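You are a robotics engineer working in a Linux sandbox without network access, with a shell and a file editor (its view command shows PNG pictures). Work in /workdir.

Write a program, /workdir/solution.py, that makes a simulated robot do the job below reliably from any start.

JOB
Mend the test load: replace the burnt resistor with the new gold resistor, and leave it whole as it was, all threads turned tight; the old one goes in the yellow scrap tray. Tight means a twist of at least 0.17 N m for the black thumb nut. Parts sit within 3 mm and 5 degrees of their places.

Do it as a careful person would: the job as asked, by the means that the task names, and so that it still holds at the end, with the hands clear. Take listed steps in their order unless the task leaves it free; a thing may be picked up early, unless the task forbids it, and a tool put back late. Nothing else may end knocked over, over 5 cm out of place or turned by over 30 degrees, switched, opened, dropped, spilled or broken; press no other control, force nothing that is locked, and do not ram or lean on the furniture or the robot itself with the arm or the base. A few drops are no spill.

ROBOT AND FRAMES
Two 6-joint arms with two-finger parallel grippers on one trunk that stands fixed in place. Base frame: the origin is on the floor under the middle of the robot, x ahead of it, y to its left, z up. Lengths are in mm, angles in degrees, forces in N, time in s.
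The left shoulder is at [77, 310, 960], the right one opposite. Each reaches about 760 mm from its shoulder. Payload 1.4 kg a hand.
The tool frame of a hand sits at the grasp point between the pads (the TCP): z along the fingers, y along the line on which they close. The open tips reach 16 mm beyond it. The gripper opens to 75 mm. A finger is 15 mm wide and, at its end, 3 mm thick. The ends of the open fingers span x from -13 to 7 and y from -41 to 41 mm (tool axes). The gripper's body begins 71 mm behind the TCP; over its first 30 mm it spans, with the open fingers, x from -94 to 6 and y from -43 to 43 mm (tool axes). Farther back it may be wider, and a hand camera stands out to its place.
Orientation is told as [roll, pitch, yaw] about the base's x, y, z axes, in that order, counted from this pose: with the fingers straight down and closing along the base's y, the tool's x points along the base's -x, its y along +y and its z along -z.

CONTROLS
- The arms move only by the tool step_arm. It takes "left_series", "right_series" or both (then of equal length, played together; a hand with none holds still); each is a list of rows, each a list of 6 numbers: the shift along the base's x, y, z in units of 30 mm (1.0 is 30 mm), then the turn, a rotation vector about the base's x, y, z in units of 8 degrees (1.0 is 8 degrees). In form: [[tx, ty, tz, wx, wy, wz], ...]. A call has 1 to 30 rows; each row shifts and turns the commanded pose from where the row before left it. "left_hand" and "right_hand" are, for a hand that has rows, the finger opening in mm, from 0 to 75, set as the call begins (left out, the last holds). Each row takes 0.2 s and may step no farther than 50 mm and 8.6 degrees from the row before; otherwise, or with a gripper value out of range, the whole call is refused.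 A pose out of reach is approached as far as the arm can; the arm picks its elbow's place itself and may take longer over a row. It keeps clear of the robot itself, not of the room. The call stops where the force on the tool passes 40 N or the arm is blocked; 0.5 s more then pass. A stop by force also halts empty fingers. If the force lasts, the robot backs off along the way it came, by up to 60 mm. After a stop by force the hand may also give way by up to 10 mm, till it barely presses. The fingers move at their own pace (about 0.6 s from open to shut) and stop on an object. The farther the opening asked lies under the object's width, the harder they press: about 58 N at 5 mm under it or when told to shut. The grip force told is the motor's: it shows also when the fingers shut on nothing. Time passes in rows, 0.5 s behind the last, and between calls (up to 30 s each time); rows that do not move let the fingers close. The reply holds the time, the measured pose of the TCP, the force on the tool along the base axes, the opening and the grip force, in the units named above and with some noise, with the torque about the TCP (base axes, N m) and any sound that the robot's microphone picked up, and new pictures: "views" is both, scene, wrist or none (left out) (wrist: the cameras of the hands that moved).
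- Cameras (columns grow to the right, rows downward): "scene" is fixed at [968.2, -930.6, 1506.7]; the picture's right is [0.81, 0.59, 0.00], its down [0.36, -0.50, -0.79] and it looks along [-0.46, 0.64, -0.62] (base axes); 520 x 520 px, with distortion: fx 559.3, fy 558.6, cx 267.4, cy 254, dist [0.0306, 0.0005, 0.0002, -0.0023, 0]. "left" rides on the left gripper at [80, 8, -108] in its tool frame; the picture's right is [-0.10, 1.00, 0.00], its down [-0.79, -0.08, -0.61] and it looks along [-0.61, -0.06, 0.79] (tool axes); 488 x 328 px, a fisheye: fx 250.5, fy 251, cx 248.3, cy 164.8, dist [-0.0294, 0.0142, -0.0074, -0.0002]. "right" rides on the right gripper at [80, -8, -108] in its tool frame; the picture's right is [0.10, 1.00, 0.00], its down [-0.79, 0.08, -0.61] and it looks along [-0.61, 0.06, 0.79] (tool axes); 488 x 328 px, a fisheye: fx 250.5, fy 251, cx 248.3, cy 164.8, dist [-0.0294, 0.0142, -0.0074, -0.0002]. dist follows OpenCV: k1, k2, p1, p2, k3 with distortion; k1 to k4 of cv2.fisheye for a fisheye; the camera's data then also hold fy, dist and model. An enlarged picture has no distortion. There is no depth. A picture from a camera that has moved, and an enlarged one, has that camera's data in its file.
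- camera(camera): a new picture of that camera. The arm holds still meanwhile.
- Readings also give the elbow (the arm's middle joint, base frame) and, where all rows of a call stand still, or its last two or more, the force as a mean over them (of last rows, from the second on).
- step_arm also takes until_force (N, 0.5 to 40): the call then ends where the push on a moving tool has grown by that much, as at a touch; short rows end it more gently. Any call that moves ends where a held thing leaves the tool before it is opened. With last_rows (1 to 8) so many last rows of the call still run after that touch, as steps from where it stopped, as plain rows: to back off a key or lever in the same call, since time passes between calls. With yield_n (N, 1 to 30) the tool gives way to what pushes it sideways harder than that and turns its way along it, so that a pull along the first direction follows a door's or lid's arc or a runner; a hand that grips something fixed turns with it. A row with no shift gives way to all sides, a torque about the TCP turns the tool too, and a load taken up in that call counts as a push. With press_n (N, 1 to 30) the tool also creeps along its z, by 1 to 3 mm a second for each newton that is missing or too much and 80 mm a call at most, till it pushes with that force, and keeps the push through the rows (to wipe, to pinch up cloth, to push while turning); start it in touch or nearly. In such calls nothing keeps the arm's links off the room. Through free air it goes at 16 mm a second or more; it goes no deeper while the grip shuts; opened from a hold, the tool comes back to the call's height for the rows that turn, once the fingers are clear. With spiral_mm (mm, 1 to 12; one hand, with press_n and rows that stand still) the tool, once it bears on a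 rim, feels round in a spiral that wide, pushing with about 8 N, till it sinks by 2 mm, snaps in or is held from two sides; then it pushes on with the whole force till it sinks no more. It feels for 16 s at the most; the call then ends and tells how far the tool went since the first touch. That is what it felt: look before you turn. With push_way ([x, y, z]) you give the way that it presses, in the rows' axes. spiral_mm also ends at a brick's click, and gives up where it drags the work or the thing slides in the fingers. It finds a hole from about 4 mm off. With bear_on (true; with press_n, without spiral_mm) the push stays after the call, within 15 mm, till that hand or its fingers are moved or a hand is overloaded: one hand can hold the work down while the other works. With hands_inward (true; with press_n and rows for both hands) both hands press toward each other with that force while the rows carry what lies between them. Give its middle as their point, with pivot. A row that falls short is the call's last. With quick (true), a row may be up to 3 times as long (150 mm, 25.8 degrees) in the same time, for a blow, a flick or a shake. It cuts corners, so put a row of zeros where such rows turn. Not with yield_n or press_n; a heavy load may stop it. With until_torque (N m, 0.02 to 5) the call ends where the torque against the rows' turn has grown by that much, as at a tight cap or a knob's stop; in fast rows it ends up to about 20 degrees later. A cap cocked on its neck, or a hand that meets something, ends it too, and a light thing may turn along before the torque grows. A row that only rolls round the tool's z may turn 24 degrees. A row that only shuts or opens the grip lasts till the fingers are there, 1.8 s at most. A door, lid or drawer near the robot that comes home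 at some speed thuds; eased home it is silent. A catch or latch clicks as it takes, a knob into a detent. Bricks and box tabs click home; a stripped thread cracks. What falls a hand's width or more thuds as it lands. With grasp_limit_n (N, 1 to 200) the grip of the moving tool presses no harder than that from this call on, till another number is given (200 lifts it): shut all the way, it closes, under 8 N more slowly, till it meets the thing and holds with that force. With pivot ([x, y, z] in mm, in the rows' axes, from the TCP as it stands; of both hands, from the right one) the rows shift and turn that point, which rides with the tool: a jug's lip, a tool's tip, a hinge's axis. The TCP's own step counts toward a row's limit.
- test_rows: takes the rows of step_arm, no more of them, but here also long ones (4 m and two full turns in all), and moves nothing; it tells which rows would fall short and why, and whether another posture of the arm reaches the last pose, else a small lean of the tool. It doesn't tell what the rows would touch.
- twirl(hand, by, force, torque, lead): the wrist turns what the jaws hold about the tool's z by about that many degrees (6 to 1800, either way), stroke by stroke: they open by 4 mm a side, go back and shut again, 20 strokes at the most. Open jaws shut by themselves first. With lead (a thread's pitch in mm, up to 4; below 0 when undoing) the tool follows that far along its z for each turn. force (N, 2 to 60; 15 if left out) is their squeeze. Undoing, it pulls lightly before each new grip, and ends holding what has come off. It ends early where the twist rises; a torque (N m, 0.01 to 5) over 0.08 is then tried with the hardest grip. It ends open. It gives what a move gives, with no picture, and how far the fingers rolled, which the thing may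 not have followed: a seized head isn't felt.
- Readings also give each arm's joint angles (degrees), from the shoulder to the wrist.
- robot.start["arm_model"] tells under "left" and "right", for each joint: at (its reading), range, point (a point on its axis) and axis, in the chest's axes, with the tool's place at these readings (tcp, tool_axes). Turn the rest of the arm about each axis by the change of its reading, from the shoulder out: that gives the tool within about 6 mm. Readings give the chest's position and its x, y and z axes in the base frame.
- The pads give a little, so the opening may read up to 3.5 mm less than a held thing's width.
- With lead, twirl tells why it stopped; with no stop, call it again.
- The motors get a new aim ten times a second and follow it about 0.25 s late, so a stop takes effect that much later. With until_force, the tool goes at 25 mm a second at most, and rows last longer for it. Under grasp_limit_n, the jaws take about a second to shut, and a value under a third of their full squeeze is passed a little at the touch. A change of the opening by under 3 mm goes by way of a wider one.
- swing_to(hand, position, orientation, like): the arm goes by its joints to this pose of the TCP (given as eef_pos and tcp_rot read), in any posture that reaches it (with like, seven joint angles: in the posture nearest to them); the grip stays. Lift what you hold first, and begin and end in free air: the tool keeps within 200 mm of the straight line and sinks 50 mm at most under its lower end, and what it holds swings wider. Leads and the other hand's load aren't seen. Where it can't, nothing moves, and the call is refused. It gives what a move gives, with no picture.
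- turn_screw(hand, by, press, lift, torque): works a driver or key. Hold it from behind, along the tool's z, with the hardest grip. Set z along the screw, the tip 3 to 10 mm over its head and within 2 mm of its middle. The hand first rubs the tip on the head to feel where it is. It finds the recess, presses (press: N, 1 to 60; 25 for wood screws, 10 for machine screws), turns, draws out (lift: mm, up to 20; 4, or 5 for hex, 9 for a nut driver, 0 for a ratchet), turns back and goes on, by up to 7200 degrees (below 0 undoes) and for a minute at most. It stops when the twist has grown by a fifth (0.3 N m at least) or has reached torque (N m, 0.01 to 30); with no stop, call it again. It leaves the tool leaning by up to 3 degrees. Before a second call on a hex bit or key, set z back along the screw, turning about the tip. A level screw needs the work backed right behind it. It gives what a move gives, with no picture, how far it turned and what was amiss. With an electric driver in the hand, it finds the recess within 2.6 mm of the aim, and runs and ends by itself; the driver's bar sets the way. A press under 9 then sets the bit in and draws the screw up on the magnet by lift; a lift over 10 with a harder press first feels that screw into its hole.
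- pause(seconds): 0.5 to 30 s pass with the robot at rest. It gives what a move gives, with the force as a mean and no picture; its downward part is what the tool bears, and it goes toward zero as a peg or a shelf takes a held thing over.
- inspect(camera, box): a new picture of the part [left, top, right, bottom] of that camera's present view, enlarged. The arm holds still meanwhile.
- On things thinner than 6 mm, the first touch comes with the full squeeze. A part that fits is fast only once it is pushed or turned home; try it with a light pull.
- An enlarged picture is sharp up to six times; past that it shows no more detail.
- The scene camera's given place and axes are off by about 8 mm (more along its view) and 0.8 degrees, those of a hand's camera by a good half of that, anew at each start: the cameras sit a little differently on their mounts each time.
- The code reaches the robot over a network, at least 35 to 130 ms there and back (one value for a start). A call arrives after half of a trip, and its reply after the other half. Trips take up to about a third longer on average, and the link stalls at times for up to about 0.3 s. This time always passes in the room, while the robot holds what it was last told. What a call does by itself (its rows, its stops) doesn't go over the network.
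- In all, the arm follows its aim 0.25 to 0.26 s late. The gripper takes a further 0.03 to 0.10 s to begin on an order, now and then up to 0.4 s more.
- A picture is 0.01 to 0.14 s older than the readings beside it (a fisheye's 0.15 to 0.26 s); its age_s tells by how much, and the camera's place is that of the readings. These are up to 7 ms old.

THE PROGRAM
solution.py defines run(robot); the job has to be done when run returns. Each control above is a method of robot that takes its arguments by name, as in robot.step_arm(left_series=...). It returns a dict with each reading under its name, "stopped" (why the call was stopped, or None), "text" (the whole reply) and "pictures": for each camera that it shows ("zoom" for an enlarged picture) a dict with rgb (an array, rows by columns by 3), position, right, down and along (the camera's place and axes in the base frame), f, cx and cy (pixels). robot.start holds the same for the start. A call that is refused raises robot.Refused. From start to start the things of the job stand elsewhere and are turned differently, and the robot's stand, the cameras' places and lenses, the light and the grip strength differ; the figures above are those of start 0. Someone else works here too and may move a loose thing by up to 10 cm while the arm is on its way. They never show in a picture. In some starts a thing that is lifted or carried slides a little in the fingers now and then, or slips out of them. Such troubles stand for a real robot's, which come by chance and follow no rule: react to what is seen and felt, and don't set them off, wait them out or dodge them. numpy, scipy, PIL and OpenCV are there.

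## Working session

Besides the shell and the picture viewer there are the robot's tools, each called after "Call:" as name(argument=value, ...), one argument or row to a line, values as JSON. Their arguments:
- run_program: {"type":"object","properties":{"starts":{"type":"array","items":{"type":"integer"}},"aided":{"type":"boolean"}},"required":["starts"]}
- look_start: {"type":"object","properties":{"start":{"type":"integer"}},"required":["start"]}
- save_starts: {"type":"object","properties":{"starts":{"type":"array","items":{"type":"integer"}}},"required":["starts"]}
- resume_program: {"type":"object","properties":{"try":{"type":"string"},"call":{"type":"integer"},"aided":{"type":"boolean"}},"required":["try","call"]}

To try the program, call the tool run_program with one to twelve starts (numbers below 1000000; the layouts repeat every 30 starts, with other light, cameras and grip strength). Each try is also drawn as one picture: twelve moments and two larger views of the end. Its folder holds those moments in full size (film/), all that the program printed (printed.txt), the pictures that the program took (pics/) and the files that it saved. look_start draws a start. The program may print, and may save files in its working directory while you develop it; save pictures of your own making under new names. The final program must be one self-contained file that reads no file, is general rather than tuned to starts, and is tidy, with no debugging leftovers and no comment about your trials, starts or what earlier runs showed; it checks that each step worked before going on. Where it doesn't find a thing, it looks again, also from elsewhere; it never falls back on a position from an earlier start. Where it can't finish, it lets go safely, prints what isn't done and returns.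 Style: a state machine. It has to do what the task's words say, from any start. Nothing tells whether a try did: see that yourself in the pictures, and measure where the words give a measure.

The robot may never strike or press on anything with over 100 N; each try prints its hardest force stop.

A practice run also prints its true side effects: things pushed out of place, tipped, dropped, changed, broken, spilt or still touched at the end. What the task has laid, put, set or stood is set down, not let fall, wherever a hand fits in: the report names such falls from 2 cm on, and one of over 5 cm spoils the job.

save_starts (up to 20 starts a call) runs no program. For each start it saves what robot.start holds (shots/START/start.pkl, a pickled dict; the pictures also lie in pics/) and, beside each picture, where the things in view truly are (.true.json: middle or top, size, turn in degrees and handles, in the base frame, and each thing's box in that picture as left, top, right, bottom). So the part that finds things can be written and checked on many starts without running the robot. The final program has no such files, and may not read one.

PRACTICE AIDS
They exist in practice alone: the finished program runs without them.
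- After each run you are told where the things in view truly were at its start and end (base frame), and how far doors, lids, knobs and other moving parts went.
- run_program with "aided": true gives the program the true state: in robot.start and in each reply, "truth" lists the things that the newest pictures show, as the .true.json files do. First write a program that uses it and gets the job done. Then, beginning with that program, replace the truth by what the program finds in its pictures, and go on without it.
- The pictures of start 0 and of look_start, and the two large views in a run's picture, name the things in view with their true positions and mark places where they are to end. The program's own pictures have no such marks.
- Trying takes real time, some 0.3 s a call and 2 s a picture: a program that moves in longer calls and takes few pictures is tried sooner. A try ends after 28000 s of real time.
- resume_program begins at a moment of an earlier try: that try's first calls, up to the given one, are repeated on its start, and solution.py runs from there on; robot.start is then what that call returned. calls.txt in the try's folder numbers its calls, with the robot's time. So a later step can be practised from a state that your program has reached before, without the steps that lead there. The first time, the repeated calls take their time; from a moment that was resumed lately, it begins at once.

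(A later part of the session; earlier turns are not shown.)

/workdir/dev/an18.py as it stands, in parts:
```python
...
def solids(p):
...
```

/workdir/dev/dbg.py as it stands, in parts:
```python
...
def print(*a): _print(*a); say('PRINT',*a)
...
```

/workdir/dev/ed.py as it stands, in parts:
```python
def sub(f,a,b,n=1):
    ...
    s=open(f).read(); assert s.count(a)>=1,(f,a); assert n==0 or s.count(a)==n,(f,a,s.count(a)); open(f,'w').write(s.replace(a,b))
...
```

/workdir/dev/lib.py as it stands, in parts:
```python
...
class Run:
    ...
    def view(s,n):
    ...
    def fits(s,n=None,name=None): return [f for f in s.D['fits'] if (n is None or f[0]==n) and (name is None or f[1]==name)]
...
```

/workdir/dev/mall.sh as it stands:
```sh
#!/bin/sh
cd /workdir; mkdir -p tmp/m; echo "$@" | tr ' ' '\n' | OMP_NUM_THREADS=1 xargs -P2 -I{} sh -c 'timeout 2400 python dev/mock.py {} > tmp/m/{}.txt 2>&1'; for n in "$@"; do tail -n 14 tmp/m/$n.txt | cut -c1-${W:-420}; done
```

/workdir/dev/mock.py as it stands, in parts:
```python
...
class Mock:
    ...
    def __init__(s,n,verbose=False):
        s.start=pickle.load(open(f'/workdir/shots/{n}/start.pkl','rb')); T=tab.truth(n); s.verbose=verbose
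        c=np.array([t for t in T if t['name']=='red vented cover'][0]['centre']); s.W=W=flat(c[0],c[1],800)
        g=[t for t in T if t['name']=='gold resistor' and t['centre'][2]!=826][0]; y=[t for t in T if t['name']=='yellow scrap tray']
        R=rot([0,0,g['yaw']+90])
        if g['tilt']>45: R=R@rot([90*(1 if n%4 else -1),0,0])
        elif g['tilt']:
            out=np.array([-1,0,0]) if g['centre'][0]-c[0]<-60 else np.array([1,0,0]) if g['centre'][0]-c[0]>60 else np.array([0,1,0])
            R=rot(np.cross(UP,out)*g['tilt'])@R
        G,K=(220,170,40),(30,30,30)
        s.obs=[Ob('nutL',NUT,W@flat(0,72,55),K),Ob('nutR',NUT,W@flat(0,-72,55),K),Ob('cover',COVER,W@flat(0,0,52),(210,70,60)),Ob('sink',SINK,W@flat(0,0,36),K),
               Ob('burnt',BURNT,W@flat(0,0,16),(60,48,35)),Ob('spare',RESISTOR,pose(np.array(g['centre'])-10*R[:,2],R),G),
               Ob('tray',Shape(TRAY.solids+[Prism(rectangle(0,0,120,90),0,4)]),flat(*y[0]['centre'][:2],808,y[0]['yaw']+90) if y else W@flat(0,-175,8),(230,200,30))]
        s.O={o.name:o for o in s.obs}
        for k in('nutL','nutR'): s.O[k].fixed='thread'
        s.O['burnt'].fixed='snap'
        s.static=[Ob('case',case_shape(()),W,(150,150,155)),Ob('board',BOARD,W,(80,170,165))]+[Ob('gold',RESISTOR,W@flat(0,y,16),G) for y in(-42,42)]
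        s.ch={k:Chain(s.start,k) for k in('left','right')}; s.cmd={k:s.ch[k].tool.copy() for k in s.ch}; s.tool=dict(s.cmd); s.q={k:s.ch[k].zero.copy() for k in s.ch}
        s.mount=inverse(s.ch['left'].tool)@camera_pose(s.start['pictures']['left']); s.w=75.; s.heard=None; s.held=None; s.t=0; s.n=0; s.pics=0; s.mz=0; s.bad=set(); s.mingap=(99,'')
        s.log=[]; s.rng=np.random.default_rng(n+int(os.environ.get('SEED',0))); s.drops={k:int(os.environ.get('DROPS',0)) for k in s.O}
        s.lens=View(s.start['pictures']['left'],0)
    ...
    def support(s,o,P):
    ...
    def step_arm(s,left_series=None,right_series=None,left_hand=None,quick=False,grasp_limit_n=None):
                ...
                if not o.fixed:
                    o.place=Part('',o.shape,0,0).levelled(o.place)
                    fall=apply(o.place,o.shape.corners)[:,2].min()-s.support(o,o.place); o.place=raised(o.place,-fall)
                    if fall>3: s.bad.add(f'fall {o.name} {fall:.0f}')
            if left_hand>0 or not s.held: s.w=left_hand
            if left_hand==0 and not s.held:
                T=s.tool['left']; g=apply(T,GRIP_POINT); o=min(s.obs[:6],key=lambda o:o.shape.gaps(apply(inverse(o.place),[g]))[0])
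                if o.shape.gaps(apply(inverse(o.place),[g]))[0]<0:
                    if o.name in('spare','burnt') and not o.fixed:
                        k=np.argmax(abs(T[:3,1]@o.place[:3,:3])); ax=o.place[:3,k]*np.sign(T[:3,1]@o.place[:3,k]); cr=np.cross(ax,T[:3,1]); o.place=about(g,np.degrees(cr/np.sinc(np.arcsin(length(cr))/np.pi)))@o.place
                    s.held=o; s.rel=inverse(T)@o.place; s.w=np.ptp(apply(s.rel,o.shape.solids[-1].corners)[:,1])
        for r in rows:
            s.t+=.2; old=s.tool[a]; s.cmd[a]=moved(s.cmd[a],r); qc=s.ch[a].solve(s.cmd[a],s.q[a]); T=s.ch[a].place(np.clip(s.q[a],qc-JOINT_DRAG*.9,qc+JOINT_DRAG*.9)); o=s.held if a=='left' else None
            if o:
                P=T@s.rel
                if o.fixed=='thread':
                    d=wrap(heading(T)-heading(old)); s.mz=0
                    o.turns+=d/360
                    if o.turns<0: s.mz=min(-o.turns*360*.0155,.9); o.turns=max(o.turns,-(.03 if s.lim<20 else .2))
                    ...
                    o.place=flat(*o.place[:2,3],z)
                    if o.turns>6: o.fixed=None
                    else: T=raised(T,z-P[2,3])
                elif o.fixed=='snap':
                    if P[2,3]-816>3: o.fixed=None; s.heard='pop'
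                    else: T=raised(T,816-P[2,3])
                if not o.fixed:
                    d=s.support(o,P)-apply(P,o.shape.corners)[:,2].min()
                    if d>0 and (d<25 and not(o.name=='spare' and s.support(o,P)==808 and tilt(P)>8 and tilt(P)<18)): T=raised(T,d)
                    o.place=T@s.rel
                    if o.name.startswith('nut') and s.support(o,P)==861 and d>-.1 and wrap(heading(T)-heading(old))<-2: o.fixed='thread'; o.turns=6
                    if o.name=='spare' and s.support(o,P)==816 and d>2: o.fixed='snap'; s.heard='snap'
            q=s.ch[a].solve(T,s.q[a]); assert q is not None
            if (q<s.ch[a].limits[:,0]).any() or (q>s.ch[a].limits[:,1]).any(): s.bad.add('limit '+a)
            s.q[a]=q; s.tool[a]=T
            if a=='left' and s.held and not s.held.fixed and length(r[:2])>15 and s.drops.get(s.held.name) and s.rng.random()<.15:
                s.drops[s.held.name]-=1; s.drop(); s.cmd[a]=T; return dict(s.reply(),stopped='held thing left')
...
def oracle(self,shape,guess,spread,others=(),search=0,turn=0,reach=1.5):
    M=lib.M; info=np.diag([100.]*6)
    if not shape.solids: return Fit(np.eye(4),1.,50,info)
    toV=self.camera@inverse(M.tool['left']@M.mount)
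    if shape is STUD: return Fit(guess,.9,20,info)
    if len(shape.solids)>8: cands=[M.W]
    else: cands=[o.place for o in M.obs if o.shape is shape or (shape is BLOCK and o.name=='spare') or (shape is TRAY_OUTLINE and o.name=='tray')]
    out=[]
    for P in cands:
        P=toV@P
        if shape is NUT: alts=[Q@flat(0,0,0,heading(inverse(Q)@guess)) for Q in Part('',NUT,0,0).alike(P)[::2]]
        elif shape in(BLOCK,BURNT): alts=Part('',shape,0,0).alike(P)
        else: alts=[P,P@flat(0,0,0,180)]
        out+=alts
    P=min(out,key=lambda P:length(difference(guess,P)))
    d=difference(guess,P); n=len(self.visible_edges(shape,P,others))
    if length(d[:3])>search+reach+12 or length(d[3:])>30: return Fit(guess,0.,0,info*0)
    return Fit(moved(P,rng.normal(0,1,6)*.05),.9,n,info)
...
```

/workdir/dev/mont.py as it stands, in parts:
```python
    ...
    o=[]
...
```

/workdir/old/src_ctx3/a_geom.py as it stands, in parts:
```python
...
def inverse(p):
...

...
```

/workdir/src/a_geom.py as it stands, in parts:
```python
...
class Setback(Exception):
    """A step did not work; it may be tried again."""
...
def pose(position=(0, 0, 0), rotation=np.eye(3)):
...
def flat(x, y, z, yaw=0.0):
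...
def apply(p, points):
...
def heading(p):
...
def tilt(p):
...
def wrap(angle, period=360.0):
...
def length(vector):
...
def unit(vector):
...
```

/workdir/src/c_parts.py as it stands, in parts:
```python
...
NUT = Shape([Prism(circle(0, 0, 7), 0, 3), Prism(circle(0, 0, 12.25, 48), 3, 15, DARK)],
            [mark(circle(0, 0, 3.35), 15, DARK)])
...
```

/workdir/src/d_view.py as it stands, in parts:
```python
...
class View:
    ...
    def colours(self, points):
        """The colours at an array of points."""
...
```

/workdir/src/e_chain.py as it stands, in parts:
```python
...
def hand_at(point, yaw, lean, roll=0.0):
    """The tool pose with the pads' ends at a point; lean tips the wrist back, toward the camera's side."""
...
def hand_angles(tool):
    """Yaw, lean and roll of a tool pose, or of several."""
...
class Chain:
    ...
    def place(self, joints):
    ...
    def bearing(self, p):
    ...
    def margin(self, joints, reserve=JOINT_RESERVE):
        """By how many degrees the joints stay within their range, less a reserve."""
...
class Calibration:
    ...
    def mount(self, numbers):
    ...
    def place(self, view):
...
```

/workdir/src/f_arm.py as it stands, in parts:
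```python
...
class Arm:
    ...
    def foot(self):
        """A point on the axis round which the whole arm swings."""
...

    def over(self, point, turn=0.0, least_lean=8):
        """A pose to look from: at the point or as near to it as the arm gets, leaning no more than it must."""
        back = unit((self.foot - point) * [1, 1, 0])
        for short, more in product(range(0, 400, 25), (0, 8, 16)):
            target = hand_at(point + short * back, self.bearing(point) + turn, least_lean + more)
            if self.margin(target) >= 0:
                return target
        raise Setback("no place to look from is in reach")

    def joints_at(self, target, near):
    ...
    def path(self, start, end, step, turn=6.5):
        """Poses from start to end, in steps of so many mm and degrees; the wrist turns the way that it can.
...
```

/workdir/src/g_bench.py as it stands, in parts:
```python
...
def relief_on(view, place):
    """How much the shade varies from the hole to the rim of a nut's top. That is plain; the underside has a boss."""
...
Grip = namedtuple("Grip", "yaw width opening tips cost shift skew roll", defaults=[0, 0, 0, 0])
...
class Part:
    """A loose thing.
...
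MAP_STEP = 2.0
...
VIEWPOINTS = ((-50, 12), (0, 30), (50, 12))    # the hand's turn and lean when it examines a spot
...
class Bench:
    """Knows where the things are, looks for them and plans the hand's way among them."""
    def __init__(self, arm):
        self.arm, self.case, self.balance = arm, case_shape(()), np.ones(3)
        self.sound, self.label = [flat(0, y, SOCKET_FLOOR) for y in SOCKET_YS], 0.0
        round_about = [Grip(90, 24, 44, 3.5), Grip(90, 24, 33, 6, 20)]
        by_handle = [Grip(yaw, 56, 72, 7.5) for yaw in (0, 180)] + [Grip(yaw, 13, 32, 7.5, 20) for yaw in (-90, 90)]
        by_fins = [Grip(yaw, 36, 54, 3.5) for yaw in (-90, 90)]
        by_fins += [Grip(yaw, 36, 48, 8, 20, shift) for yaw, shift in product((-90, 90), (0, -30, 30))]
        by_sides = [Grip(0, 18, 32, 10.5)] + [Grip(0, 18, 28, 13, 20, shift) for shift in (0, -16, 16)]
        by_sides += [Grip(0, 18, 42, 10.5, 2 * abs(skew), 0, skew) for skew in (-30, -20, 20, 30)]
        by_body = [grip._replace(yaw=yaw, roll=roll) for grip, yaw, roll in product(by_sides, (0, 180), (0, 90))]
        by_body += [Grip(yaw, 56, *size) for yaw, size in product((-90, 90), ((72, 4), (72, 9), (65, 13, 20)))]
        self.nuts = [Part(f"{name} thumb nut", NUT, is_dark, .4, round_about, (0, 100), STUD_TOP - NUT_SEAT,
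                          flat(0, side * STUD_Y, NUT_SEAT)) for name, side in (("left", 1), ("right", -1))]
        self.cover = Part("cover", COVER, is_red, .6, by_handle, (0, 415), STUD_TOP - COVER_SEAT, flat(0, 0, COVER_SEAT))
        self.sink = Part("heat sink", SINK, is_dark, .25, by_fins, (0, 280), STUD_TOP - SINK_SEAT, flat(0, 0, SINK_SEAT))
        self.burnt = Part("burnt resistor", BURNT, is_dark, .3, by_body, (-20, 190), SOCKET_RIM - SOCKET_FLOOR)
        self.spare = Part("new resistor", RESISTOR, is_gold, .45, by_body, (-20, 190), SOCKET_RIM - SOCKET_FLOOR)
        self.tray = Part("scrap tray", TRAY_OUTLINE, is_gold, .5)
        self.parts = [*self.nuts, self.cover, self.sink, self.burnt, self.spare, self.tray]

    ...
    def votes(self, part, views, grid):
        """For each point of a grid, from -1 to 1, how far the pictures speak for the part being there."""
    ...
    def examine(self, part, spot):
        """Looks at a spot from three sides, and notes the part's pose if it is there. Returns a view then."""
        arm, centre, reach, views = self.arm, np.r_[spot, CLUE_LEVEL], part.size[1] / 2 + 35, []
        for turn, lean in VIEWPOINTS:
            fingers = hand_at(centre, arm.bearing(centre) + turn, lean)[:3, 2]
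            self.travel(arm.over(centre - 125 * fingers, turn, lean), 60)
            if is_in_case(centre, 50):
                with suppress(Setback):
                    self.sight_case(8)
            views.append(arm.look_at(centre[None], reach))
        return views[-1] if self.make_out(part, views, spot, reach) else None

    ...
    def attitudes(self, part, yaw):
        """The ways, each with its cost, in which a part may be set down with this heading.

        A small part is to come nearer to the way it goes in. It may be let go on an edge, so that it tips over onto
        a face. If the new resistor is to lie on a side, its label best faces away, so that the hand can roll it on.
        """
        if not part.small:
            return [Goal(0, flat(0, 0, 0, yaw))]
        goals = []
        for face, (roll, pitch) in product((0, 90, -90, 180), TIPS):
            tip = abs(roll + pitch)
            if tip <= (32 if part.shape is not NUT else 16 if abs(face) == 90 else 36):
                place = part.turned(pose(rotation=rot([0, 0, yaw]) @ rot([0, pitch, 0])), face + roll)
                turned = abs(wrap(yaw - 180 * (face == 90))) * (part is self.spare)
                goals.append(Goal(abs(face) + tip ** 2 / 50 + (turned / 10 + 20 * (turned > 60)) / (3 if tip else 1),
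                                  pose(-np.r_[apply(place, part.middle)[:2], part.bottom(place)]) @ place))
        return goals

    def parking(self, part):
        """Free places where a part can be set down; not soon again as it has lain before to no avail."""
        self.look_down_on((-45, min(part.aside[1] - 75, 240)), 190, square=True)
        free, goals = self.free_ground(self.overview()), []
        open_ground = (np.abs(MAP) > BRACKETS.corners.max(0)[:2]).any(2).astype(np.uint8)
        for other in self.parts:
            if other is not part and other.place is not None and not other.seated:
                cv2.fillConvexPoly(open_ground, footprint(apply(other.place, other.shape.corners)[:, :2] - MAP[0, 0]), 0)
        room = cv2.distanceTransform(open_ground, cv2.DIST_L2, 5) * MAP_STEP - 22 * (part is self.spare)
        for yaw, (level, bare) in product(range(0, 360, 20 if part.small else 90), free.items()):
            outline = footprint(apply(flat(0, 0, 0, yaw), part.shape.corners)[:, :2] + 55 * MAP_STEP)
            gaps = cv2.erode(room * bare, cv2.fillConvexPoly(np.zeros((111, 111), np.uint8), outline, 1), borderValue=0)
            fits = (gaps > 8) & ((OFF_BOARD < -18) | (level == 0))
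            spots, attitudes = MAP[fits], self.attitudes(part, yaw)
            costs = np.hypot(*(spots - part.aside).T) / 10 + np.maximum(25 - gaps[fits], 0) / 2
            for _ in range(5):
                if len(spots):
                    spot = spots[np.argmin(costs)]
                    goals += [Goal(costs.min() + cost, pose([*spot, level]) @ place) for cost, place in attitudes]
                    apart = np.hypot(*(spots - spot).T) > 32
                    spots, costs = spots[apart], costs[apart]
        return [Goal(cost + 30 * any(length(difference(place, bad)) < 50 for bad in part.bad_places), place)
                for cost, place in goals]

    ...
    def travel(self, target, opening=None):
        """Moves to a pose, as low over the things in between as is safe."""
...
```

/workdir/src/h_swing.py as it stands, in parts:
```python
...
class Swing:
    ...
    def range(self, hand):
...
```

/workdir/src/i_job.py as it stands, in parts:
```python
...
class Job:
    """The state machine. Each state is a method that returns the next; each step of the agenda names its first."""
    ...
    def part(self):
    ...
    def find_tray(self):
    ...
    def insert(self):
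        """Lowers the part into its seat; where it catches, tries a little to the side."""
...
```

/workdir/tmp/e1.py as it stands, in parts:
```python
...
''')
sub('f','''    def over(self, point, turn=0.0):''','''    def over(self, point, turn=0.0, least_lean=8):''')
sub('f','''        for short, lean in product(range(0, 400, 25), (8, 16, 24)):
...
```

```bash
cd /workdir; cat > tmp/t2.py <<'E'
import sys; sys.path.insert(0,'/workdir/dev')
from mock import *
M=lib.M=Mock(0); job=Job(M)
for f in (job.make_room,job.find_case,job.calibrate): f()
b=job.bench
lp=Part.likely_poses
def l(self,votes,*a):
    r=lp(self,votes,*a); print(votes.max(),(votes>.9).sum(),[(round(s,2),p[:3,3].round(),round(heading(p)),round(tilt(p))) for s,p in r]); return r
Part.likely_poses=l
ag=Bench.agreed
def a(self,*k):
    r=ag(self,*k); print(' ',r[0].pose[:3,3],r[0][1:3]); return r
Bench.agreed=a
ex=Bench.examine
def e(self,p,spot): print('spot',spot); return ex(self,p,spot)
Bench.examine=e
job.find_tray()
E
python3 tmp/t2.py 2>&1 | tail -30
```

```text
spot [  -0.24 -172.97]
1.0 9877 [(np.float64(0.97), array([   3., -177.,   12.]), 2, 5), (np.float64(0.94), array([  -6., -167.,   20.]), -8, 14), (np.float64(0.93), array([  -0., -166.,   17.]), 173, 9), (np.float64(0.92), array([  -6., -174.,   12.]), -18, 7)]
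  [   0.2  -175.08    8.15] (np.float64(0.4499999836810437), 128)
  [  -0.57 -174.62    8.88] (np.float64(0.4499859573065774), 128)
  [  -0.31 -174.66    8.71] (np.float64(0.44999512509373135), 128)
  [  -0.35 -174.84    8.52] (np.float64(0.44999836494663775), 128)
Traceback (most recent call last):
  File "/workdir/tmp/t2.py", line 17, in <module>
    job.find_tray()
    ~~~~~~~~~~~~~^^
  File "/workdir/src/i_job.py", line 125, in find_tray
    self.bench.find(self.bench.tray, (-20, -130))
    ~~~~~~~~~~~~~~~^^^^^^^^^^^^^^^^^^^^^^^^^^^^^^
  File "/workdir/src/g_bench.py", line 395, in find
    raise Setback(f"the {part.name} is not to be found")
lib.Setback: the scrap tray is not to be found
```

```bash
cd /workdir; cat > tmp/e3.py <<'E'
from ed import *
sub('f','''    def over(self, point, turn=0.0, least_lean=8):''','''    def over(self, point, turn=0.0):''')
sub('f','''        for short, more in product(range(0, 400, 25), (0, 8, 16)):
            target = hand_at(point + short * back, self.bearing(point) + turn, least_lean + more)
            if self.margin(target) >= 0:
                return target
        raise Setback("no place to look from is in reach")
''','''        return self.first_in_reach(hand_at(point + short * back, self.bearing(point) + turn, lean)
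                                   for short, lean in product(range(0, 400, 25), (8, 16, 24)))

    def facing(self, point, turn, lean):
        """A pose to look at a point from one side; from farther off and less from the side if the arm must."""
        return self.first_in_reach(
            flat(*point, self.bearing(point) + turn * (1 - short / 400)) @ pose([-short, 0, 0])
            @ hand_at(np.zeros(3), 0, lean + more) @ pose([0, 0, -125])
            for short, more in product(range(0, 400, 20), (0, 8, 16, -8)))

    def first_in_reach(self, poses):
        for target in poses:
            if self.margin(target) >= 0:
                return target
        raise Setback("no place to look from is in reach")
''')
sub('g','''            fingers = hand_at(centre, arm.bearing(centre) + turn, lean)[:3, 2]
            self.travel(arm.over(centre - 125 * fingers, turn, lean), 60)
''','''            self.travel(arm.facing(centre, turn, lean), 75)
''')
E
PYTHONPATH=dev python3 tmp/e3.py; cat > tmp/t3.py <<'E'
import sys; sys.path.insert(0,'/workdir/dev')
from mock import *
for n in (0,7,13,1):
    M=lib.M=Mock(n); job=Job(M)
    for f in (job.make_room,job.find_case,job.calibrate): f()
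    a=job.arm; print(n,a.foot.round())
    for c in ((0,-175),(90,-200),(-130,-200),(-130,150),(100,200),(0,420),(130,450)):
        c=np.r_[c,28.]; out=[]
        for t,l in VIEWPOINTS:
            try:
                T=a.facing(c,t,l); C=T@a.calibration.mount(a.calibration.numbers); r=c-C[:3,3]
                out.append((round(length(r)),round(wrap(hand_angles(T)[0]-a.bearing(c))),round(hand_angles(T)[1]),round(np.degrees(np.arccos(-unit(r)[2])))))
            except Setback: out.append(None)
        print('  ',c[:2],round(length((c-a.foot)[:2])),out)
E
python3 tmp/t3.py
```

```text
0 [-400.  300.  119.]
   [   0. -175.] 621 [(338, -38, 28, 58), (258, 0, 30, 49), (338, 38, 28, 58)]
   [  90. -200.] 700 [(390, -30, 28, 63), (258, 0, 46, 65), (390, 30, 28, 63)]
   [-130. -200.] 568 [(288, -45, 28, 52), (258, 0, 30, 49), (288, 45, 28, 52)]
   [-130.  150.] 309 [(258, -50, 12, 31), (258, 0, 30, 49), (258, 50, 12, 31)]
   [100. 200.] 510 [(258, -50, 28, 47), (258, 0, 30, 49), (258, 50, 28, 47)]
   [  0. 420.] 418 [(258, -50, 12, 31), (258, 0, 30, 49), (258, 50, 12, 31)]
   [130. 450.] 551 [(273, -48, 28, 49), (258, 0, 30, 49), (273, 48, 28, 49)]
7 [-350.  301.  119.]
   [   0. -175.] 590 [(304, -42, 28, 54), (258, 0, 30, 48), (304, 42, 28, 54)]
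   [  90. -200.] 666 [(372, -32, 28, 61), (258, 0, 38, 56), (372, 32, 28, 61)]
   [-130. -200.] 547 [(258, -50, 28, 46), (258, 0, 30, 48), (258, 50, 28, 46)]
   [-130.  150.] 266 [(258, -50, 12, 31), (258, 0, 30, 48), (258, 50, 12, 31)]
   [100. 200.] 461 [(258, -50, 20, 38), (258, 0, 30, 48), (258, 50, 20, 38)]
   [  0. 420.] 369 [(258, -50, 12, 31), (258, 0, 30, 48), (258, 50, 12, 31)]
   [130. 450.] 502 [(258, -50, 20, 38), (258, 0, 30, 48), (258, 50, 20, 38)]
13 [-400.  250.  119.]
   [   0. -175.] 583 [(304, -42, 28, 54), (258, 0, 30, 49), (304, 42, 28, 54)]
   [  90. -200.] 665 [(372, -32, 28, 62), (258, 0, 38, 57), (372, 32, 28, 62)]
   [-130. -200.] 524 [(258, -50, 28, 47), (258, 0, 30, 49), (258, 50, 28, 47)]
   [-130.  150.] 288 [(258, -50, 12, 31), (258, 0, 30, 49), (258, 50, 12, 31)]
   [100. 200.] 503 [(258, -50, 20, 39), (258, 0, 30, 49), (258, 50, 20, 39)]
   [  0. 420.] 435 [(258, -50, 12, 31), (258, 0, 30, 49), (258, 50, 12, 31)]
   [130. 450.] 567 [(288, -45, 28, 52), (258, 0, 30, 49), (288, 45, 28, 52)]
1 [-350.  350.  119.]
   [   0. -175.] 631 [(338, -38, 28, 58), (258, 0, 38, 57), (338, 38, 28, 58)]
   [  90. -200.] 704 [(390, -30, 28, 63), (258, 0, 46, 65), (390, 30, 28, 63)]
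   [-130. -200.] 593 [(304, -42, 28, 54), (258, 0, 30, 49), (304, 42, 28, 54)]
   [-130.  150.] 297 [(258, -50, 12, 31), (258, 0, 30, 49), (258, 50, 12, 31)]
   [100. 200.] 474 [(258, -50, 20, 39), (258, 0, 30, 49), (258, 50, 20, 39)]
   [  0. 420.] 356 [(258, -50, 12, 31), (258, 0, 30, 49), (258, 50, 12, 31)]
   [130. 450.] 490 [(258, -50, 20, 39), (258, 0, 30, 49), (258, 50, 20, 39)]
```

```bash
cd /workdir; time W=700 dev/mall.sh 0 18 16 8
```

```text
Could not find the scrap tray: the scrap tray is not to be found
Could not find the scrap tray: the scrap tray is not to be found
Could not find the scrap tray: the scrap tray is not to be found
Could not find the scrap tray: the scrap tray is not to be found
Could not find the scrap tray: the scrap tray is not to be found
Could not find the scrap tray: the scrap tray is not to be found
Could not find the scrap tray: the scrap tray is not to be found
Could not find the scrap tray: the scrap tray is not to be found
Not done: find the scrap tray; find the new resistor and lay it face up; take off the left thumb nut; take off the right thumb nut; take off the cover; find the burnt resistor; take out the heat sink; read the labels; put the burnt resistor in the scrap tray; fit the new resistor; fit the heat sink; fit the cover; fit the left thumb nut; fit the right thumb nut; take the hand clear
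0 calls 232 pics 110 t 280 cpu 43 set() (np.float64(34.0), 'cover', 9) spare [ 82.6 171.    6.3] -39 [0, 0, 0, 0, 0, 14, 0] nuts [0, 0]
    
Could not find the scrap tray: the scrap tray is not to be found
Could not find the scrap tray: the scrap tray is not to be found
Could not find the scrap tray: the scrap tray is not to be found
Could not find the scrap tray: the scrap tray is not to be found
Could not find the scrap tray: the scrap tray is not to be found
Could not find the scrap tray: the scrap tray is not to be found
Could not find the scrap tray: the scrap tray is not to be found
Could not find the scrap tray: the scrap tray is not to be found
Not done: find the scrap tray; find the new resistor and lay it face up; take off the left thumb nut; take off the right thumb nut; take off the cover; find the burnt resistor; take out the heat sink; read the labels; put the burnt resistor in the scrap tray; fit the new resistor; fit the heat sink; fit the cover; fit the left thumb nut; fit the right thumb nut; take the hand clear
18 calls 280 pics 134 t 358 cpu 55 set() (np.float64(35.3), 'cover', 9) spare [ 10.9 250.8   9. ] -128 [0, 0, 0, 0, 0, 90, 0] nuts [0, 0]
    
Could not find the scrap tray: the scrap tray is not to be found
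Could not find the scrap tray: the scrap tray is not to be found
Could not find the scrap tray: the scrap tray is not to be found
Could not find the scrap tray: the scrap tray is not to be found
Could not find the scrap tray: the scrap tray is not to be found
Could not find the scrap tray: the scrap tray is not to be found
Could not find the scrap tray: the scrap tray is not to be found
Could not find the scrap tray: the scrap tray is not to be found
Not done: find the scrap tray; find the new resistor and lay it face up; take off the left thumb nut; take off the right thumb nut; take off the cover; find the burnt resistor; take out the heat sink; read the labels; put the burnt resistor in the scrap tray; fit the new resistor; fit the heat sink; fit the cover; fit the left thumb nut; fit the right thumb nut; take the hand clear
16 calls 279 pics 134 t 378 cpu 55 set() (np.float64(35.9), 'cover', 8) spare [ 92.1 -31.    5.2] 38 [0, 0, 0, 0, 0, 11, 0] nuts [0, 0]
    
Could not find the scrap tray: the scrap tray is not to be found
Could not find the scrap tray: the scrap tray is not to be found
Could not find the scrap tray: the scrap tray is not to be found
Could not find the scrap tray: the scrap tray is not to be found
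Could not find the scrap tray: the scrap tray is not to be found
Could not find the scrap tray: the scrap tray is not to be found
Could not find the scrap tray: the scrap tray is not to be found
Could not find the scrap tray: the scrap tray is not to be found
Not done: find the scrap tray; find the new resistor and lay it face up; take off the left thumb nut; take off the right thumb nut; take off the cover; find the burnt resistor; take out the heat sink; read the labels; put the burnt resistor in the scrap tray; fit the new resistor; fit the heat sink; fit the cover; fit the left thumb nut; fit the right thumb nut; take the hand clear
8 calls 279 pics 134 t 385 cpu 54 set() (np.float64(35.6), 'cover', 8) spare [-128.   -38.5    9. ] -93 [0, 0, 0, 0, 0, 90, 0] nuts [0, 0]
    
real	1m49.171s
user	3m18.370s
sys	0m3.296s
```

```bash
cd /workdir; cat >> tmp/t2.py <<'E'
E
sed -i 's/^job.find_tray()/VS=[]\nmo=Bench.make_out\ndef m(self,p,views,*k):\n    VS.extend(views); return mo(self,p,views,*k)\nBench.make_out=m\ntry: job.find_tray()\nexcept Setback: pass\nmont([overlay(v,[(TRAY_OUTLINE,flat(0,-175,8),b.others(b.tray))],2) for v in VS[:3]],3,(400,320),"tmp\/a.jpg")/' tmp/t2.py; python3 tmp/t2.py 2>&1 | tail
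```

```text
spot [  -0.24 -172.97]
1.0 7728 [(np.float64(0.95), array([  -0., -171.,   13.]), -180, 5), (np.float64(0.92), array([   1., -166.,   21.]), 179, 15), (np.float64(0.91), array([  -5., -172.,   20.]), -17, 16), (np.float64(0.91), array([   4., -175.,   15.]), -165, 6)]
  [  -0.08 -175.04    8.55] (np.float64(0.4499998575486971), 128)
  [  -0.12 -174.91    8.68] (np.float64(0.44999800475970586), 128)
  [  -0.42 -174.88    8.84] (np.float64(0.44999294352449243), 128)
  [   0.21 -175.12    8.37] (np.float64(0.4499998237376118), 128)
```

View /workdir/tmp/a.jpg

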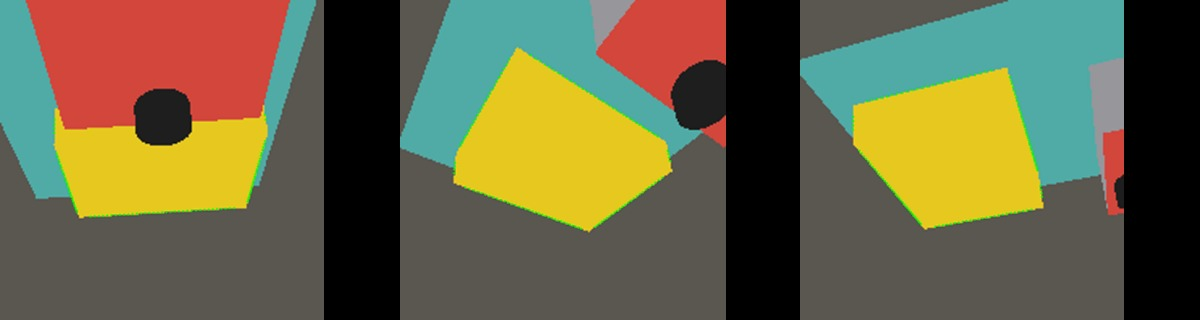

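```bash
cd /workdir; sed -i "s/toV=self.camera@inverse(M.tool\['left'\]@M.mount)/toV=self.camera@inverse(self.reading)/" dev/mock.py; time W=700 dev/mall.sh 0 18 16 8
```

```text
The test load is mended.
0 calls 719 pics 167 t 985 cpu 35 set() (np.float64(2.9), 'cover', 693) spare [ 0.1 -0.1 16. ] 0 [0, 0, 0, 0, 0, 0, 0] nuts [np.float64(-0.08), np.float64(-0.08)]
    left >[  0 132]-120t0/[-30  22] right>[-50 132]-120t0/[-30  29] cover>[  0 414]0t0/[ 0 22] heat >[  0 280]90t0/[ 0 22] burnt>[   0 -175]-45t0/[-45  40] new r>[0 0]0t0/[ 0 29] heat >[0 0]0t0/[-90  22] cover>[0 0]0t0/[ 0 22] left >[ 0 72]-120t0/[-30  22] swing160 right>[  0 -72]-135t0/[-45  29] swing80
The test load is mended.
18 calls 759 pics 174 t 1042 cpu 42 {'fall spare 3'} (np.float64(-0.3), 'board', 40) spare [ 0.1  0.1 16.1] 0 [0, 0, 0, 0, 0, 0, 0] nuts [np.float64(-0.08), np.float64(-0.07)]
    new r>[-18 186]20t28/[-70 -16] left >[  0 132]-100t0/[-10  22] right>[-50 132]-100t0/[-10  22] cover>[  0 414]0t0/[ 0 22] heat >[  0 280]90t0/[ 0 22] burnt>[   0 -175]-45t0/[-45  29] new r>[-70 206]0t0/[90 22] new r>[0 0]0t0/[ 0 22] heat >[0 0]0t0/[-90  22] cover>[0 0]0t0/[ 0 22] left >[ 0 72]-105t0/[-15  22] swing160 right>[  0 -72]-120t0/[-30  29] swing100
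The test load is mended.
16 calls 707 pics 169 t 976 cpu 38 set() (np.float64(3.2), 'cover', 118) spare [-0.  0. 16.] 0 [0, 0, 0, 0, 0, 0, 0] nuts [np.float64(-0.08), np.float64(-0.09)]
    left >[  0 132]-100t0/[-10  22] right>[-50 132]-100t0/[-10  22] cover>[  0 414]0t0/[ 0 22] heat >[  0 280]90t0/[ 0 22] burnt>[   0 -175]-30t0/[-30  29] new r>[-20 200]0t0/[ 0 43] new r>[0 0]0t0/[ 0 22] heat >[0 0]0t0/[-90  22] cover>[0 0]0t0/[ 0 22] left >[ 0 72]-105t0/[-15  22] swing160 right>[  0 -72]-120t0/[-30  22] swing120
Could not find the new resistor and lay it face up: there is no ground under the part
Could not find the new resistor and lay it face up: there is no ground under the part
Could not find the new resistor and lay it face up: there is no ground under the part
Could not find the new resistor and lay it face up: there is no ground under the part
Could not find the new resistor and lay it face up: there is no ground under the part
Could not find the new resistor and lay it face up: there is no ground under the part
Could not find the new resistor and lay it face up: there is no ground under the part
Could not find the new resistor and lay it face up: there is no ground under the part
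Could not find the new resistor and lay it face up: there is no ground under the part
Could not find the new resistor and lay it face up: there is no ground under the part
Not done: find the new resistor and lay it face up; take off the left thumb nut; take off the right thumb nut; take off the cover; find the burnt resistor; take out the heat sink; read the labels; put the burnt resistor in the scrap tray; fit the new resistor; fit the heat sink; fit the cover; fit the left thumb nut; fit the right thumb nut; take the hand clear
8 calls 292 pics 44 t 315 cpu 15 {'table'} (np.float64(-4.0), 'board', 89) spare [-20.1 189.8   8. ] -120 [0, 0, 0, 0, 0, 0, 0] nuts [0, 0]
    new r>[-20 180]180t90/[ 0 22] new r>[ -3 163]20t16/[-70  40] new r>[ -3 163]20t16/[-70  40] new r>[ -3 163]20t16/[-70  40] new r>[ -3 163]20t16/[-70  40] new r>[ -3 163]20t16/[-70  40] new r>[ -3 163]20t16/[-70  40] new r>[ -3 163]20t16/[-70  40] new r>[ -3 163]20t16/[-70  40] new r>[ -3 163]20t16/[-70  40] new r>[ -3 163]20t16/[-70  40]
real	1m13.552s
user	2m8.180s
sys	0m1.026s
```

```bash
cd /workdir; cat > tmp/e4.py <<'E'
from ed import *
M='dev/mock.py'
sub(M,"not(o.name=='spare' and s.support(o,P)==808 and tilt(P)>8 and tilt(P)<18)","not(o.name=='spare' and length((P-s.first)[:3,3])<12 and tilt(P)>8 and tilt(P)<18)")
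sub(M,"        s.log=[];","        s.first=s.O['spare'].place.copy(); s.log=[];")
E
PYTHONPATH=dev python3 tmp/e4.py; time DROPS=1 W=1500 dev/mall.sh 8 0 1 2
```

```text
/workdir/src/g_bench.py:255: RuntimeWarning: divide by zero encountered in scalar divide
  return sum(side * np.tanh(np.log(.2 / relief_on(view, own))) for view, top in shown
Could not find the new resistor and lay it face up: the arm was stopped: held thing left
Could not take off the right thumb nut: the arm was stopped: held thing left
Could not take off the right thumb nut: there is no way to take hold of the right thumb nut
Could not take off the right thumb nut: there is no way to take hold of the right thumb nut
Could not take off the right thumb nut: there is no way to take hold of the right thumb nut
Could not take off the right thumb nut: there is no way to take hold of the right thumb nut
Could not take off the right thumb nut: there is no way to take hold of the right thumb nut
Could not take off the right thumb nut: there is no way to take hold of the right thumb nut
Could not take off the right thumb nut: there is no way to take hold of the right thumb nut
Not done: take off the right thumb nut; take off the cover; find the burnt resistor; take out the heat sink; read the labels; put the burnt resistor in the scrap tray; fit the new resistor; fit the heat sink; fit the cover; fit the left thumb nut; fit the right thumb nut; take the hand clear
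8 calls 296 pics 115 t 449 cpu 40 set() (np.float64(3.2), 'cover', 74) spare [-69.1 107.9   8. ] -40 [0, 90, 0, 0, 0, 0, 0] nuts [np.float64(6.0), np.float64(6.0)]
    DROP spare [-69. 108.  18.] h-40 t0 left >[  0 132]-100t0/[-10  22] DROP nutR [65. 51. 20.] h-64 t90
Could not take off the right thumb nut: the arm was stopped: held thing left
Could not take off the cover: the arm was stopped: held thing left
Could not take out the heat sink: the arm was stopped: held thing left
Could not put the burnt resistor in the scrap tray: the arm was stopped: held thing left
Could not fit the new resistor: the arm was stopped: held thing left
The test load is mended.
0 calls 1008 pics 237 t 1339 cpu 65 {'fall spare 12'} (np.float64(1.6), 'tray', 550) spare [ 0.1 -0.1 16. ] 0 [0, 0, 0, 0, 0, 0, 0] nuts [np.float64(-0.07), np.float64(-0.08)]
    left >[  0 132]-120t0/[-30  22] DROP nutR [-75.  14.  20.] h115 t90 right>[-58 136]-120t90/[-30  29] right>[ 42 136]-120t90/[-30  22] right>[-58 128]-60t90/[30 22] right>[ 46 134]-120t28/[-30  50] DROP cover [-23. 199.  22.] h-1 t0 cover>[  0 414]0t0/[ 0 22] DROP sink [-18. 201.  18.] h53 t0 heat >[-84 362]180t0/[90 22] DROP burnt [ -80. -142.   18.] h-112 t0 burnt>[   0 -175]-135t0/[-45  40] DROP spare [58. 95. 36.] h-62 t90 new r>[-32 206]60t28/[-120  -33] new r>[0 0]0t0/[ 0 22] heat >[0 0]0t0/[-90  22] cover>[0 0]0t0/[ 0 22] left >[ 0 72]-120t0/[-30  22] swing160 right>[  0 -72]-135t0/[-45  29] swing80
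Could not take off the right thumb nut: the arm was stopped: held thing left
Could not take off the right thumb nut: there is no way to take hold of the right thumb nut
Could not take off the right thumb nut: there is no way to take hold of the right thumb nut
Could not take off the right thumb nut: there is no way to take hold of the right thumb nut
Could not take off the right thumb nut: there is no way to take hold of the right thumb nut
Could not take off the right thumb nut: there is no way to take hold of the right thumb nut
Could not take off the right thumb nut: there is no way to take hold of the right thumb nut
Could not take off the right thumb nut: there is no way to take hold of the right thumb nut
Not done: take off the right thumb nut; take off the cover; find the burnt resistor; take out the heat sink; read the labels; put the burnt resistor in the scrap tray; fit the new resistor; fit the heat sink; fit the cover; fit the left thumb nut; fit the right thumb nut; take the hand clear
1 calls 299 pics 103 t 434 cpu 33 set() (np.float64(3.3), 'cover', 117) spare [ 82.2 187.    5.4] 57 [0, 90, 0, 0, 0, 16, 0] nuts [np.float64(6.0), np.float64(6.0)]
    left >[  0 132]-120t0/[-30  22] DROP nutR [-68. -17.  20.] h141 t90
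/workdir/src/g_bench.py:255: RuntimeWarning: divide by zero encountered in scalar divide
  return sum(side * np.tanh(np.log(.2 / relief_on(view, own))) for view, top in shown
Could not take off the right thumb nut: the arm was stopped: held thing left
Could not take off the right thumb nut: there is no way to take hold of the right thumb nut
Could not take off the right thumb nut: there is no way to take hold of the right thumb nut
Could not take off the right thumb nut: there is no way to take hold of the right thumb nut
Could not take off the right thumb nut: there is no way to take hold of the right thumb nut
Could not take off the right thumb nut: there is no way to take hold of the right thumb nut
Could not take off the right thumb nut: there is no way to take hold of the right thumb nut
Could not take off the right thumb nut: there is no way to take hold of the right thumb nut
Not done: take off the right thumb nut; take off the cover; find the burnt resistor; take out the heat sink; read the labels; put the burnt resistor in the scrap tray; fit the new resistor; fit the heat sink; fit the cover; fit the left thumb nut; fit the right thumb nut; take the hand clear
2 calls 283 pics 101 t 420 cpu 33 set() (np.float64(3.2), 'cover', 112) spare [-45. 167.   8.] -171 [0, 90, 0, 0, 0, 0, 0] nuts [np.float64(6.0), np.float64(6.0)]
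    left >[  8 132]-120t0/[-30  22] DROP nutR [68. 69. 20.] h115 t90
real	1m38.546s
user	2m47.549s
sys	0m2.184s
```

```bash
cd /workdir; cat > tmp/e5.py <<'E'
from ed import *
sub('g','np.tanh(np.log(.2 / relief_on(view, own)))','np.tanh(2 - 10 * relief_on(view, own))')
sub('g','''        round_about = [Grip(90, 24, 44, 3.5), Grip(90, 24, 33, 6, 20)]
''','''        round_about = [Grip(90, 24, 44, 3.5), Grip(90, 24, 33, 6, 20), Grip(0, 15, 28, 6, 20, roll=90)]
        round_about += [Grip(0, 15, 36, 6, 50, 0, skew, 90) for skew in (-25, 25)]
''')
sub('g','''* (part is self.spare)
                goals''','''* (part is self.spare or abs(face) == 90)
                goals''')
sub('g','''        room = cv2.distanceTransform(open_ground, cv2.DIST_L2, 5) * MAP_STEP - 22 * (part is self.spare)
''','''        to_be_turned = part is self.spare or tilt(part.place) > 45
        room = cv2.distanceTransform(open_ground, cv2.DIST_L2, 5) * MAP_STEP - 22 * to_be_turned
''')
sub('g','''a face. If the new resistor is to lie on a side, its label best faces away, so that the hand can roll it on.''','''a face. If that is a side, its top best faces away from the case, where the hand can roll it on.''')
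M='dev/mock.py'
sub(M,"s.w=np.ptp(apply(s.rel,o.shape.solids[-1].corners)[:,1])","s.w=np.ptp(apply(s.rel,o.shape.corners if o.shape is NUT else o.shape.solids[-1].corners)[:,1])")
sub(M,"if o.name in('spare','burnt') and not o.fixed:","if (o.name in('spare','burnt') or o.shape is NUT and abs(T[:3,1]@o.place[:3,2])>.7) and not o.fixed:")
E
PYTHONPATH=dev python3 tmp/e5.py; time DROPS=1 W=1500 dev/mall.sh 8 1 2 3 4 5
```

```text
Could not find the new resistor and lay it face up: the arm was stopped: held thing left
Could not take off the right thumb nut: the arm was stopped: held thing left
Could not take off the right thumb nut: there is no way to take hold of the right thumb nut
Could not take off the right thumb nut: there is no way to take hold of the right thumb nut
Could not take off the right thumb nut: there is no way to take hold of the right thumb nut
Could not take off the right thumb nut: there is no way to take hold of the right thumb nut
Could not take off the right thumb nut: there is no way to take hold of the right thumb nut
Could not take off the right thumb nut: there is no way to take hold of the right thumb nut
Could not take off the right thumb nut: there is no way to take hold of the right thumb nut
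Not done: take off the right thumb nut; take off the cover; find the burnt resistor; take out the heat sink; read the labels; put the burnt resistor in the scrap tray; fit the new resistor; fit the heat sink; fit the cover; fit the left thumb nut; fit the right thumb nut; take the hand clear
8 calls 296 pics 115 t 449 cpu 44 set() (np.float64(3.2), 'cover', 74) spare [-69.1 107.9   8. ] -40 [0, 90, 0, 0, 0, 0, 0] nuts [np.float64(6.0), np.float64(6.0)]
    DROP spare [-69. 108.  18.] h-40 t0 left >[  0 132]-100t0/[-10  22] DROP nutR [65. 51. 20.] h-64 t90
Could not take off the right thumb nut: the arm was stopped: held thing left
Could not take off the right thumb nut: there is no way to take hold of the right thumb nut
Could not take off the right thumb nut: there is no way to take hold of the right thumb nut
Could not take off the right thumb nut: there is no way to take hold of the right thumb nut
Could not take off the right thumb nut: there is no way to take hold of the right thumb nut
Could not take off the right thumb nut: there is no way to take hold of the right thumb nut
Could not take off the right thumb nut: there is no way to take hold of the right thumb nut
Could not take off the right thumb nut: there is no way to take hold of the right thumb nut
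Not done: take off the right thumb nut; take off the cover; find the burnt resistor; take out the heat sink; read the labels; put the burnt resistor in the scrap tray; fit the new resistor; fit the heat sink; fit the cover; fit the left thumb nut; fit the right thumb nut; take the hand clear
1 calls 299 pics 103 t 434 cpu 33 set() (np.float64(3.3), 'cover', 117) spare [ 82.2 187.    5.4] 57 [0, 90, 0, 0, 0, 16, 0] nuts [np.float64(6.0), np.float64(6.0)]
    left >[  0 132]-120t0/[-30  22] DROP nutR [-68. -17.  20.] h141 t90
Could not take off the right thumb nut: the arm was stopped: held thing left
Could not take off the right thumb nut: there is no way to take hold of the right thumb nut
Could not take off the right thumb nut: there is no way to take hold of the right thumb nut
Could not take off the right thumb nut: there is no way to take hold of the right thumb nut
Could not take off the right thumb nut: there is no way to take hold of the right thumb nut
Could not take off the right thumb nut: there is no way to take hold of the right thumb nut
Could not take off the right thumb nut: there is no way to take hold of the right thumb nut
Could not take off the right thumb nut: there is no way to take hold of the right thumb nut
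Not done: take off the right thumb nut; take off the cover; find the burnt resistor; take out the heat sink; read the labels; put the burnt resistor in the scrap tray; fit the new resistor; fit the heat sink; fit the cover; fit the left thumb nut; fit the right thumb nut; take the hand clear
2 calls 283 pics 101 t 420 cpu 34 set() (np.float64(3.2), 'cover', 112) spare [-45. 167.   8.] -171 [0, 90, 0, 0, 0, 0, 0] nuts [np.float64(6.0), np.float64(6.0)]
    left >[  8 132]-120t0/[-30  22] DROP nutR [68. 69. 20.] h115 t90
Could not take off the right thumb nut: the arm was stopped: held thing left
Could not take off the right thumb nut: there is no way to take hold of the right thumb nut
Could not take off the right thumb nut: the right thumb nut is not to be found
Could not take off the right thumb nut: the right thumb nut is not to be found
Could not take off the right thumb nut: the right thumb nut is not to be found
Could not take off the right thumb nut: there is no way to take hold of the right thumb nut
Could not take off the right thumb nut: the right thumb nut is not to be found
Could not take off the right thumb nut: there is no way to take hold of the right thumb nut
Not done: take off the right thumb nut; take off the cover; find the burnt resistor; take out the heat sink; read the labels; put the burnt resistor in the scrap tray; fit the new resistor; fit the heat sink; fit the cover; fit the left thumb nut; fit the right thumb nut; take the hand clear
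3 calls 420 pics 194 t 615 cpu 59 set() (np.float64(3.1), 'cover', 112) spare [-87. 158.   8.] 172 [0, 90, 0, 0, 0, 0, 0] nuts [np.float64(6.06), np.float64(6.02)]
    left >[  0 132]-100t0/[-10  22] DROP nutR [ 59. -56.  20.] h20 t90
  File "/workdir/src/f_arm.py", line 107, in drive
    reply = self.robot.step_arm(**{self.side + "_series": rows[first:first + 30]}, **options)
  File "/workdir/dev/mock.py", line 89, in step_arm
    s.drops[s.held.name]-=1; s.drop(); s.cmd[a]=T; return dict(s.reply(),stopped='held thing left')
                             ~~~~~~^^
  File "/workdir/dev/mock.py", line 105, in drop
    P=raised(P,s.support(o,P)-p.bottom(P)); pts=apply(P,o.shape.probes()); L=apply(inverse(s.W),pts)
               ~~~~~~~~~^^^^^
  File "/workdir/dev/mock.py", line 40, in support
    if abs(x)<3 and abs(y)<3: return 800+{'cover':52,'sink':36,'spare':16,'burnt':16}[o.name]
                                         ~~~~~~~~~~~~~~~~~~~~~~~~~~~~~~~~~~~~~~~~~~~~^^^^^^^^
KeyError: 'nutR'
4 calls 174 pics 48 t 295 cpu 12 set() (np.float64(3.3), 'cover', 118) spare [-80.  27.   8.] 120 [0, 0, 0, 0, 0, 0, 0] nuts [np.float64(6.0), np.float64(6.0)]
    left >[  0 132]-100t0/[-10  22]
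Could not take off the right thumb nut: the arm was stopped: held thing left
Could not take off the cover: the arm was stopped: held thing left
Could not take out the heat sink: the arm was stopped: held thing left
Could not put the burnt resistor in the scrap tray: the arm was stopped: held thing left
Could not put the burnt resistor in the scrap tray: the burnt resistor is not to be found
Could not put the burnt resistor in the scrap tray: the burnt resistor is not to be found
Could not put the burnt resistor in the scrap tray: the burnt resistor is not to be found
Could not put the burnt resistor in the scrap tray: the burnt resistor is not to be found
Could not put the burnt resistor in the scrap tray: the burnt resistor is not to be found
Could not put the burnt resistor in the scrap tray: the burnt resistor is not to be found
Could not put the burnt resistor in the scrap tray: the burnt resistor is not to be found
Not done: put the burnt resistor in the scrap tray; fit the new resistor; fit the heat sink; fit the cover; fit the left thumb nut; fit the right thumb nut; take the hand clear
5 calls 903 pics 364 t 1231 cpu 133 set() (np.float64(0.1), 'nutL', 390) spare [-100.4   -2.     6.3] -133 [0, 0, 0, 0, 90, 15, 0] nuts [np.float64(6.0), np.float64(6.0)]
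    left >[  0 132]-100t0/[-10  22] DROP nutR [-59.  51.  20.] h89 t90 right>[-77 148]-60t106/[30 20] right>[ 52 181]-100t28/[-10  50] DROP cover [ 75. 178.  22.] h1 t0 cover>[  0 414]0t0/[ 0 22] DROP sink [ 39. 137.  18.] h34 t0 heat >[  0 280]90t0/[ 0 22] DROP burnt [ 77. -44.  17.] h45 t90
real	3m33.887s
user	5m8.973s
sys	0m7.236s
```

```bash
cd /workdir; python3 - <<'E'
import sys; sys.path.insert(0,'/workdir/dev')
from lib import *
R=Run('016_start3'); v=R.view(282)
ims=[]
R2=Run('015_start0')
for R,n in ((R2,None),):
    ns=[n for n in sorted(R.views) if any(f[1].startswith('case') for f in R.fits(n))]
    for n in (ns[0],ns[3]):
        v=R.view(n); fs=R.fits(n); v.camera=fs[-1][6]; f=max(fs,key=lambda f:f[4]); v.camera=inverse(f[3])@v.camera
        xs,ys=np.arange(-70,70,.25),np.arange(-110,110,.25)
        P=np.stack([*np.meshgrid(xs,ys,indexing='ij'),np.full((len(xs),len(ys)),17.)],-1)
        im=np.clip(v.colours(P)[...,2::-1],0,255).astype(np.uint8).copy()
        for y in range(-100,101,10): im[:,int((y+110)*4)]//=2
        for x in range(-60,61,10): im[int((x+70)*4)]//=2
        ims.append(im)
cv2.imwrite('tmp/a.jpg',np.hstack(ims))
E
```

```text
(no output)
```

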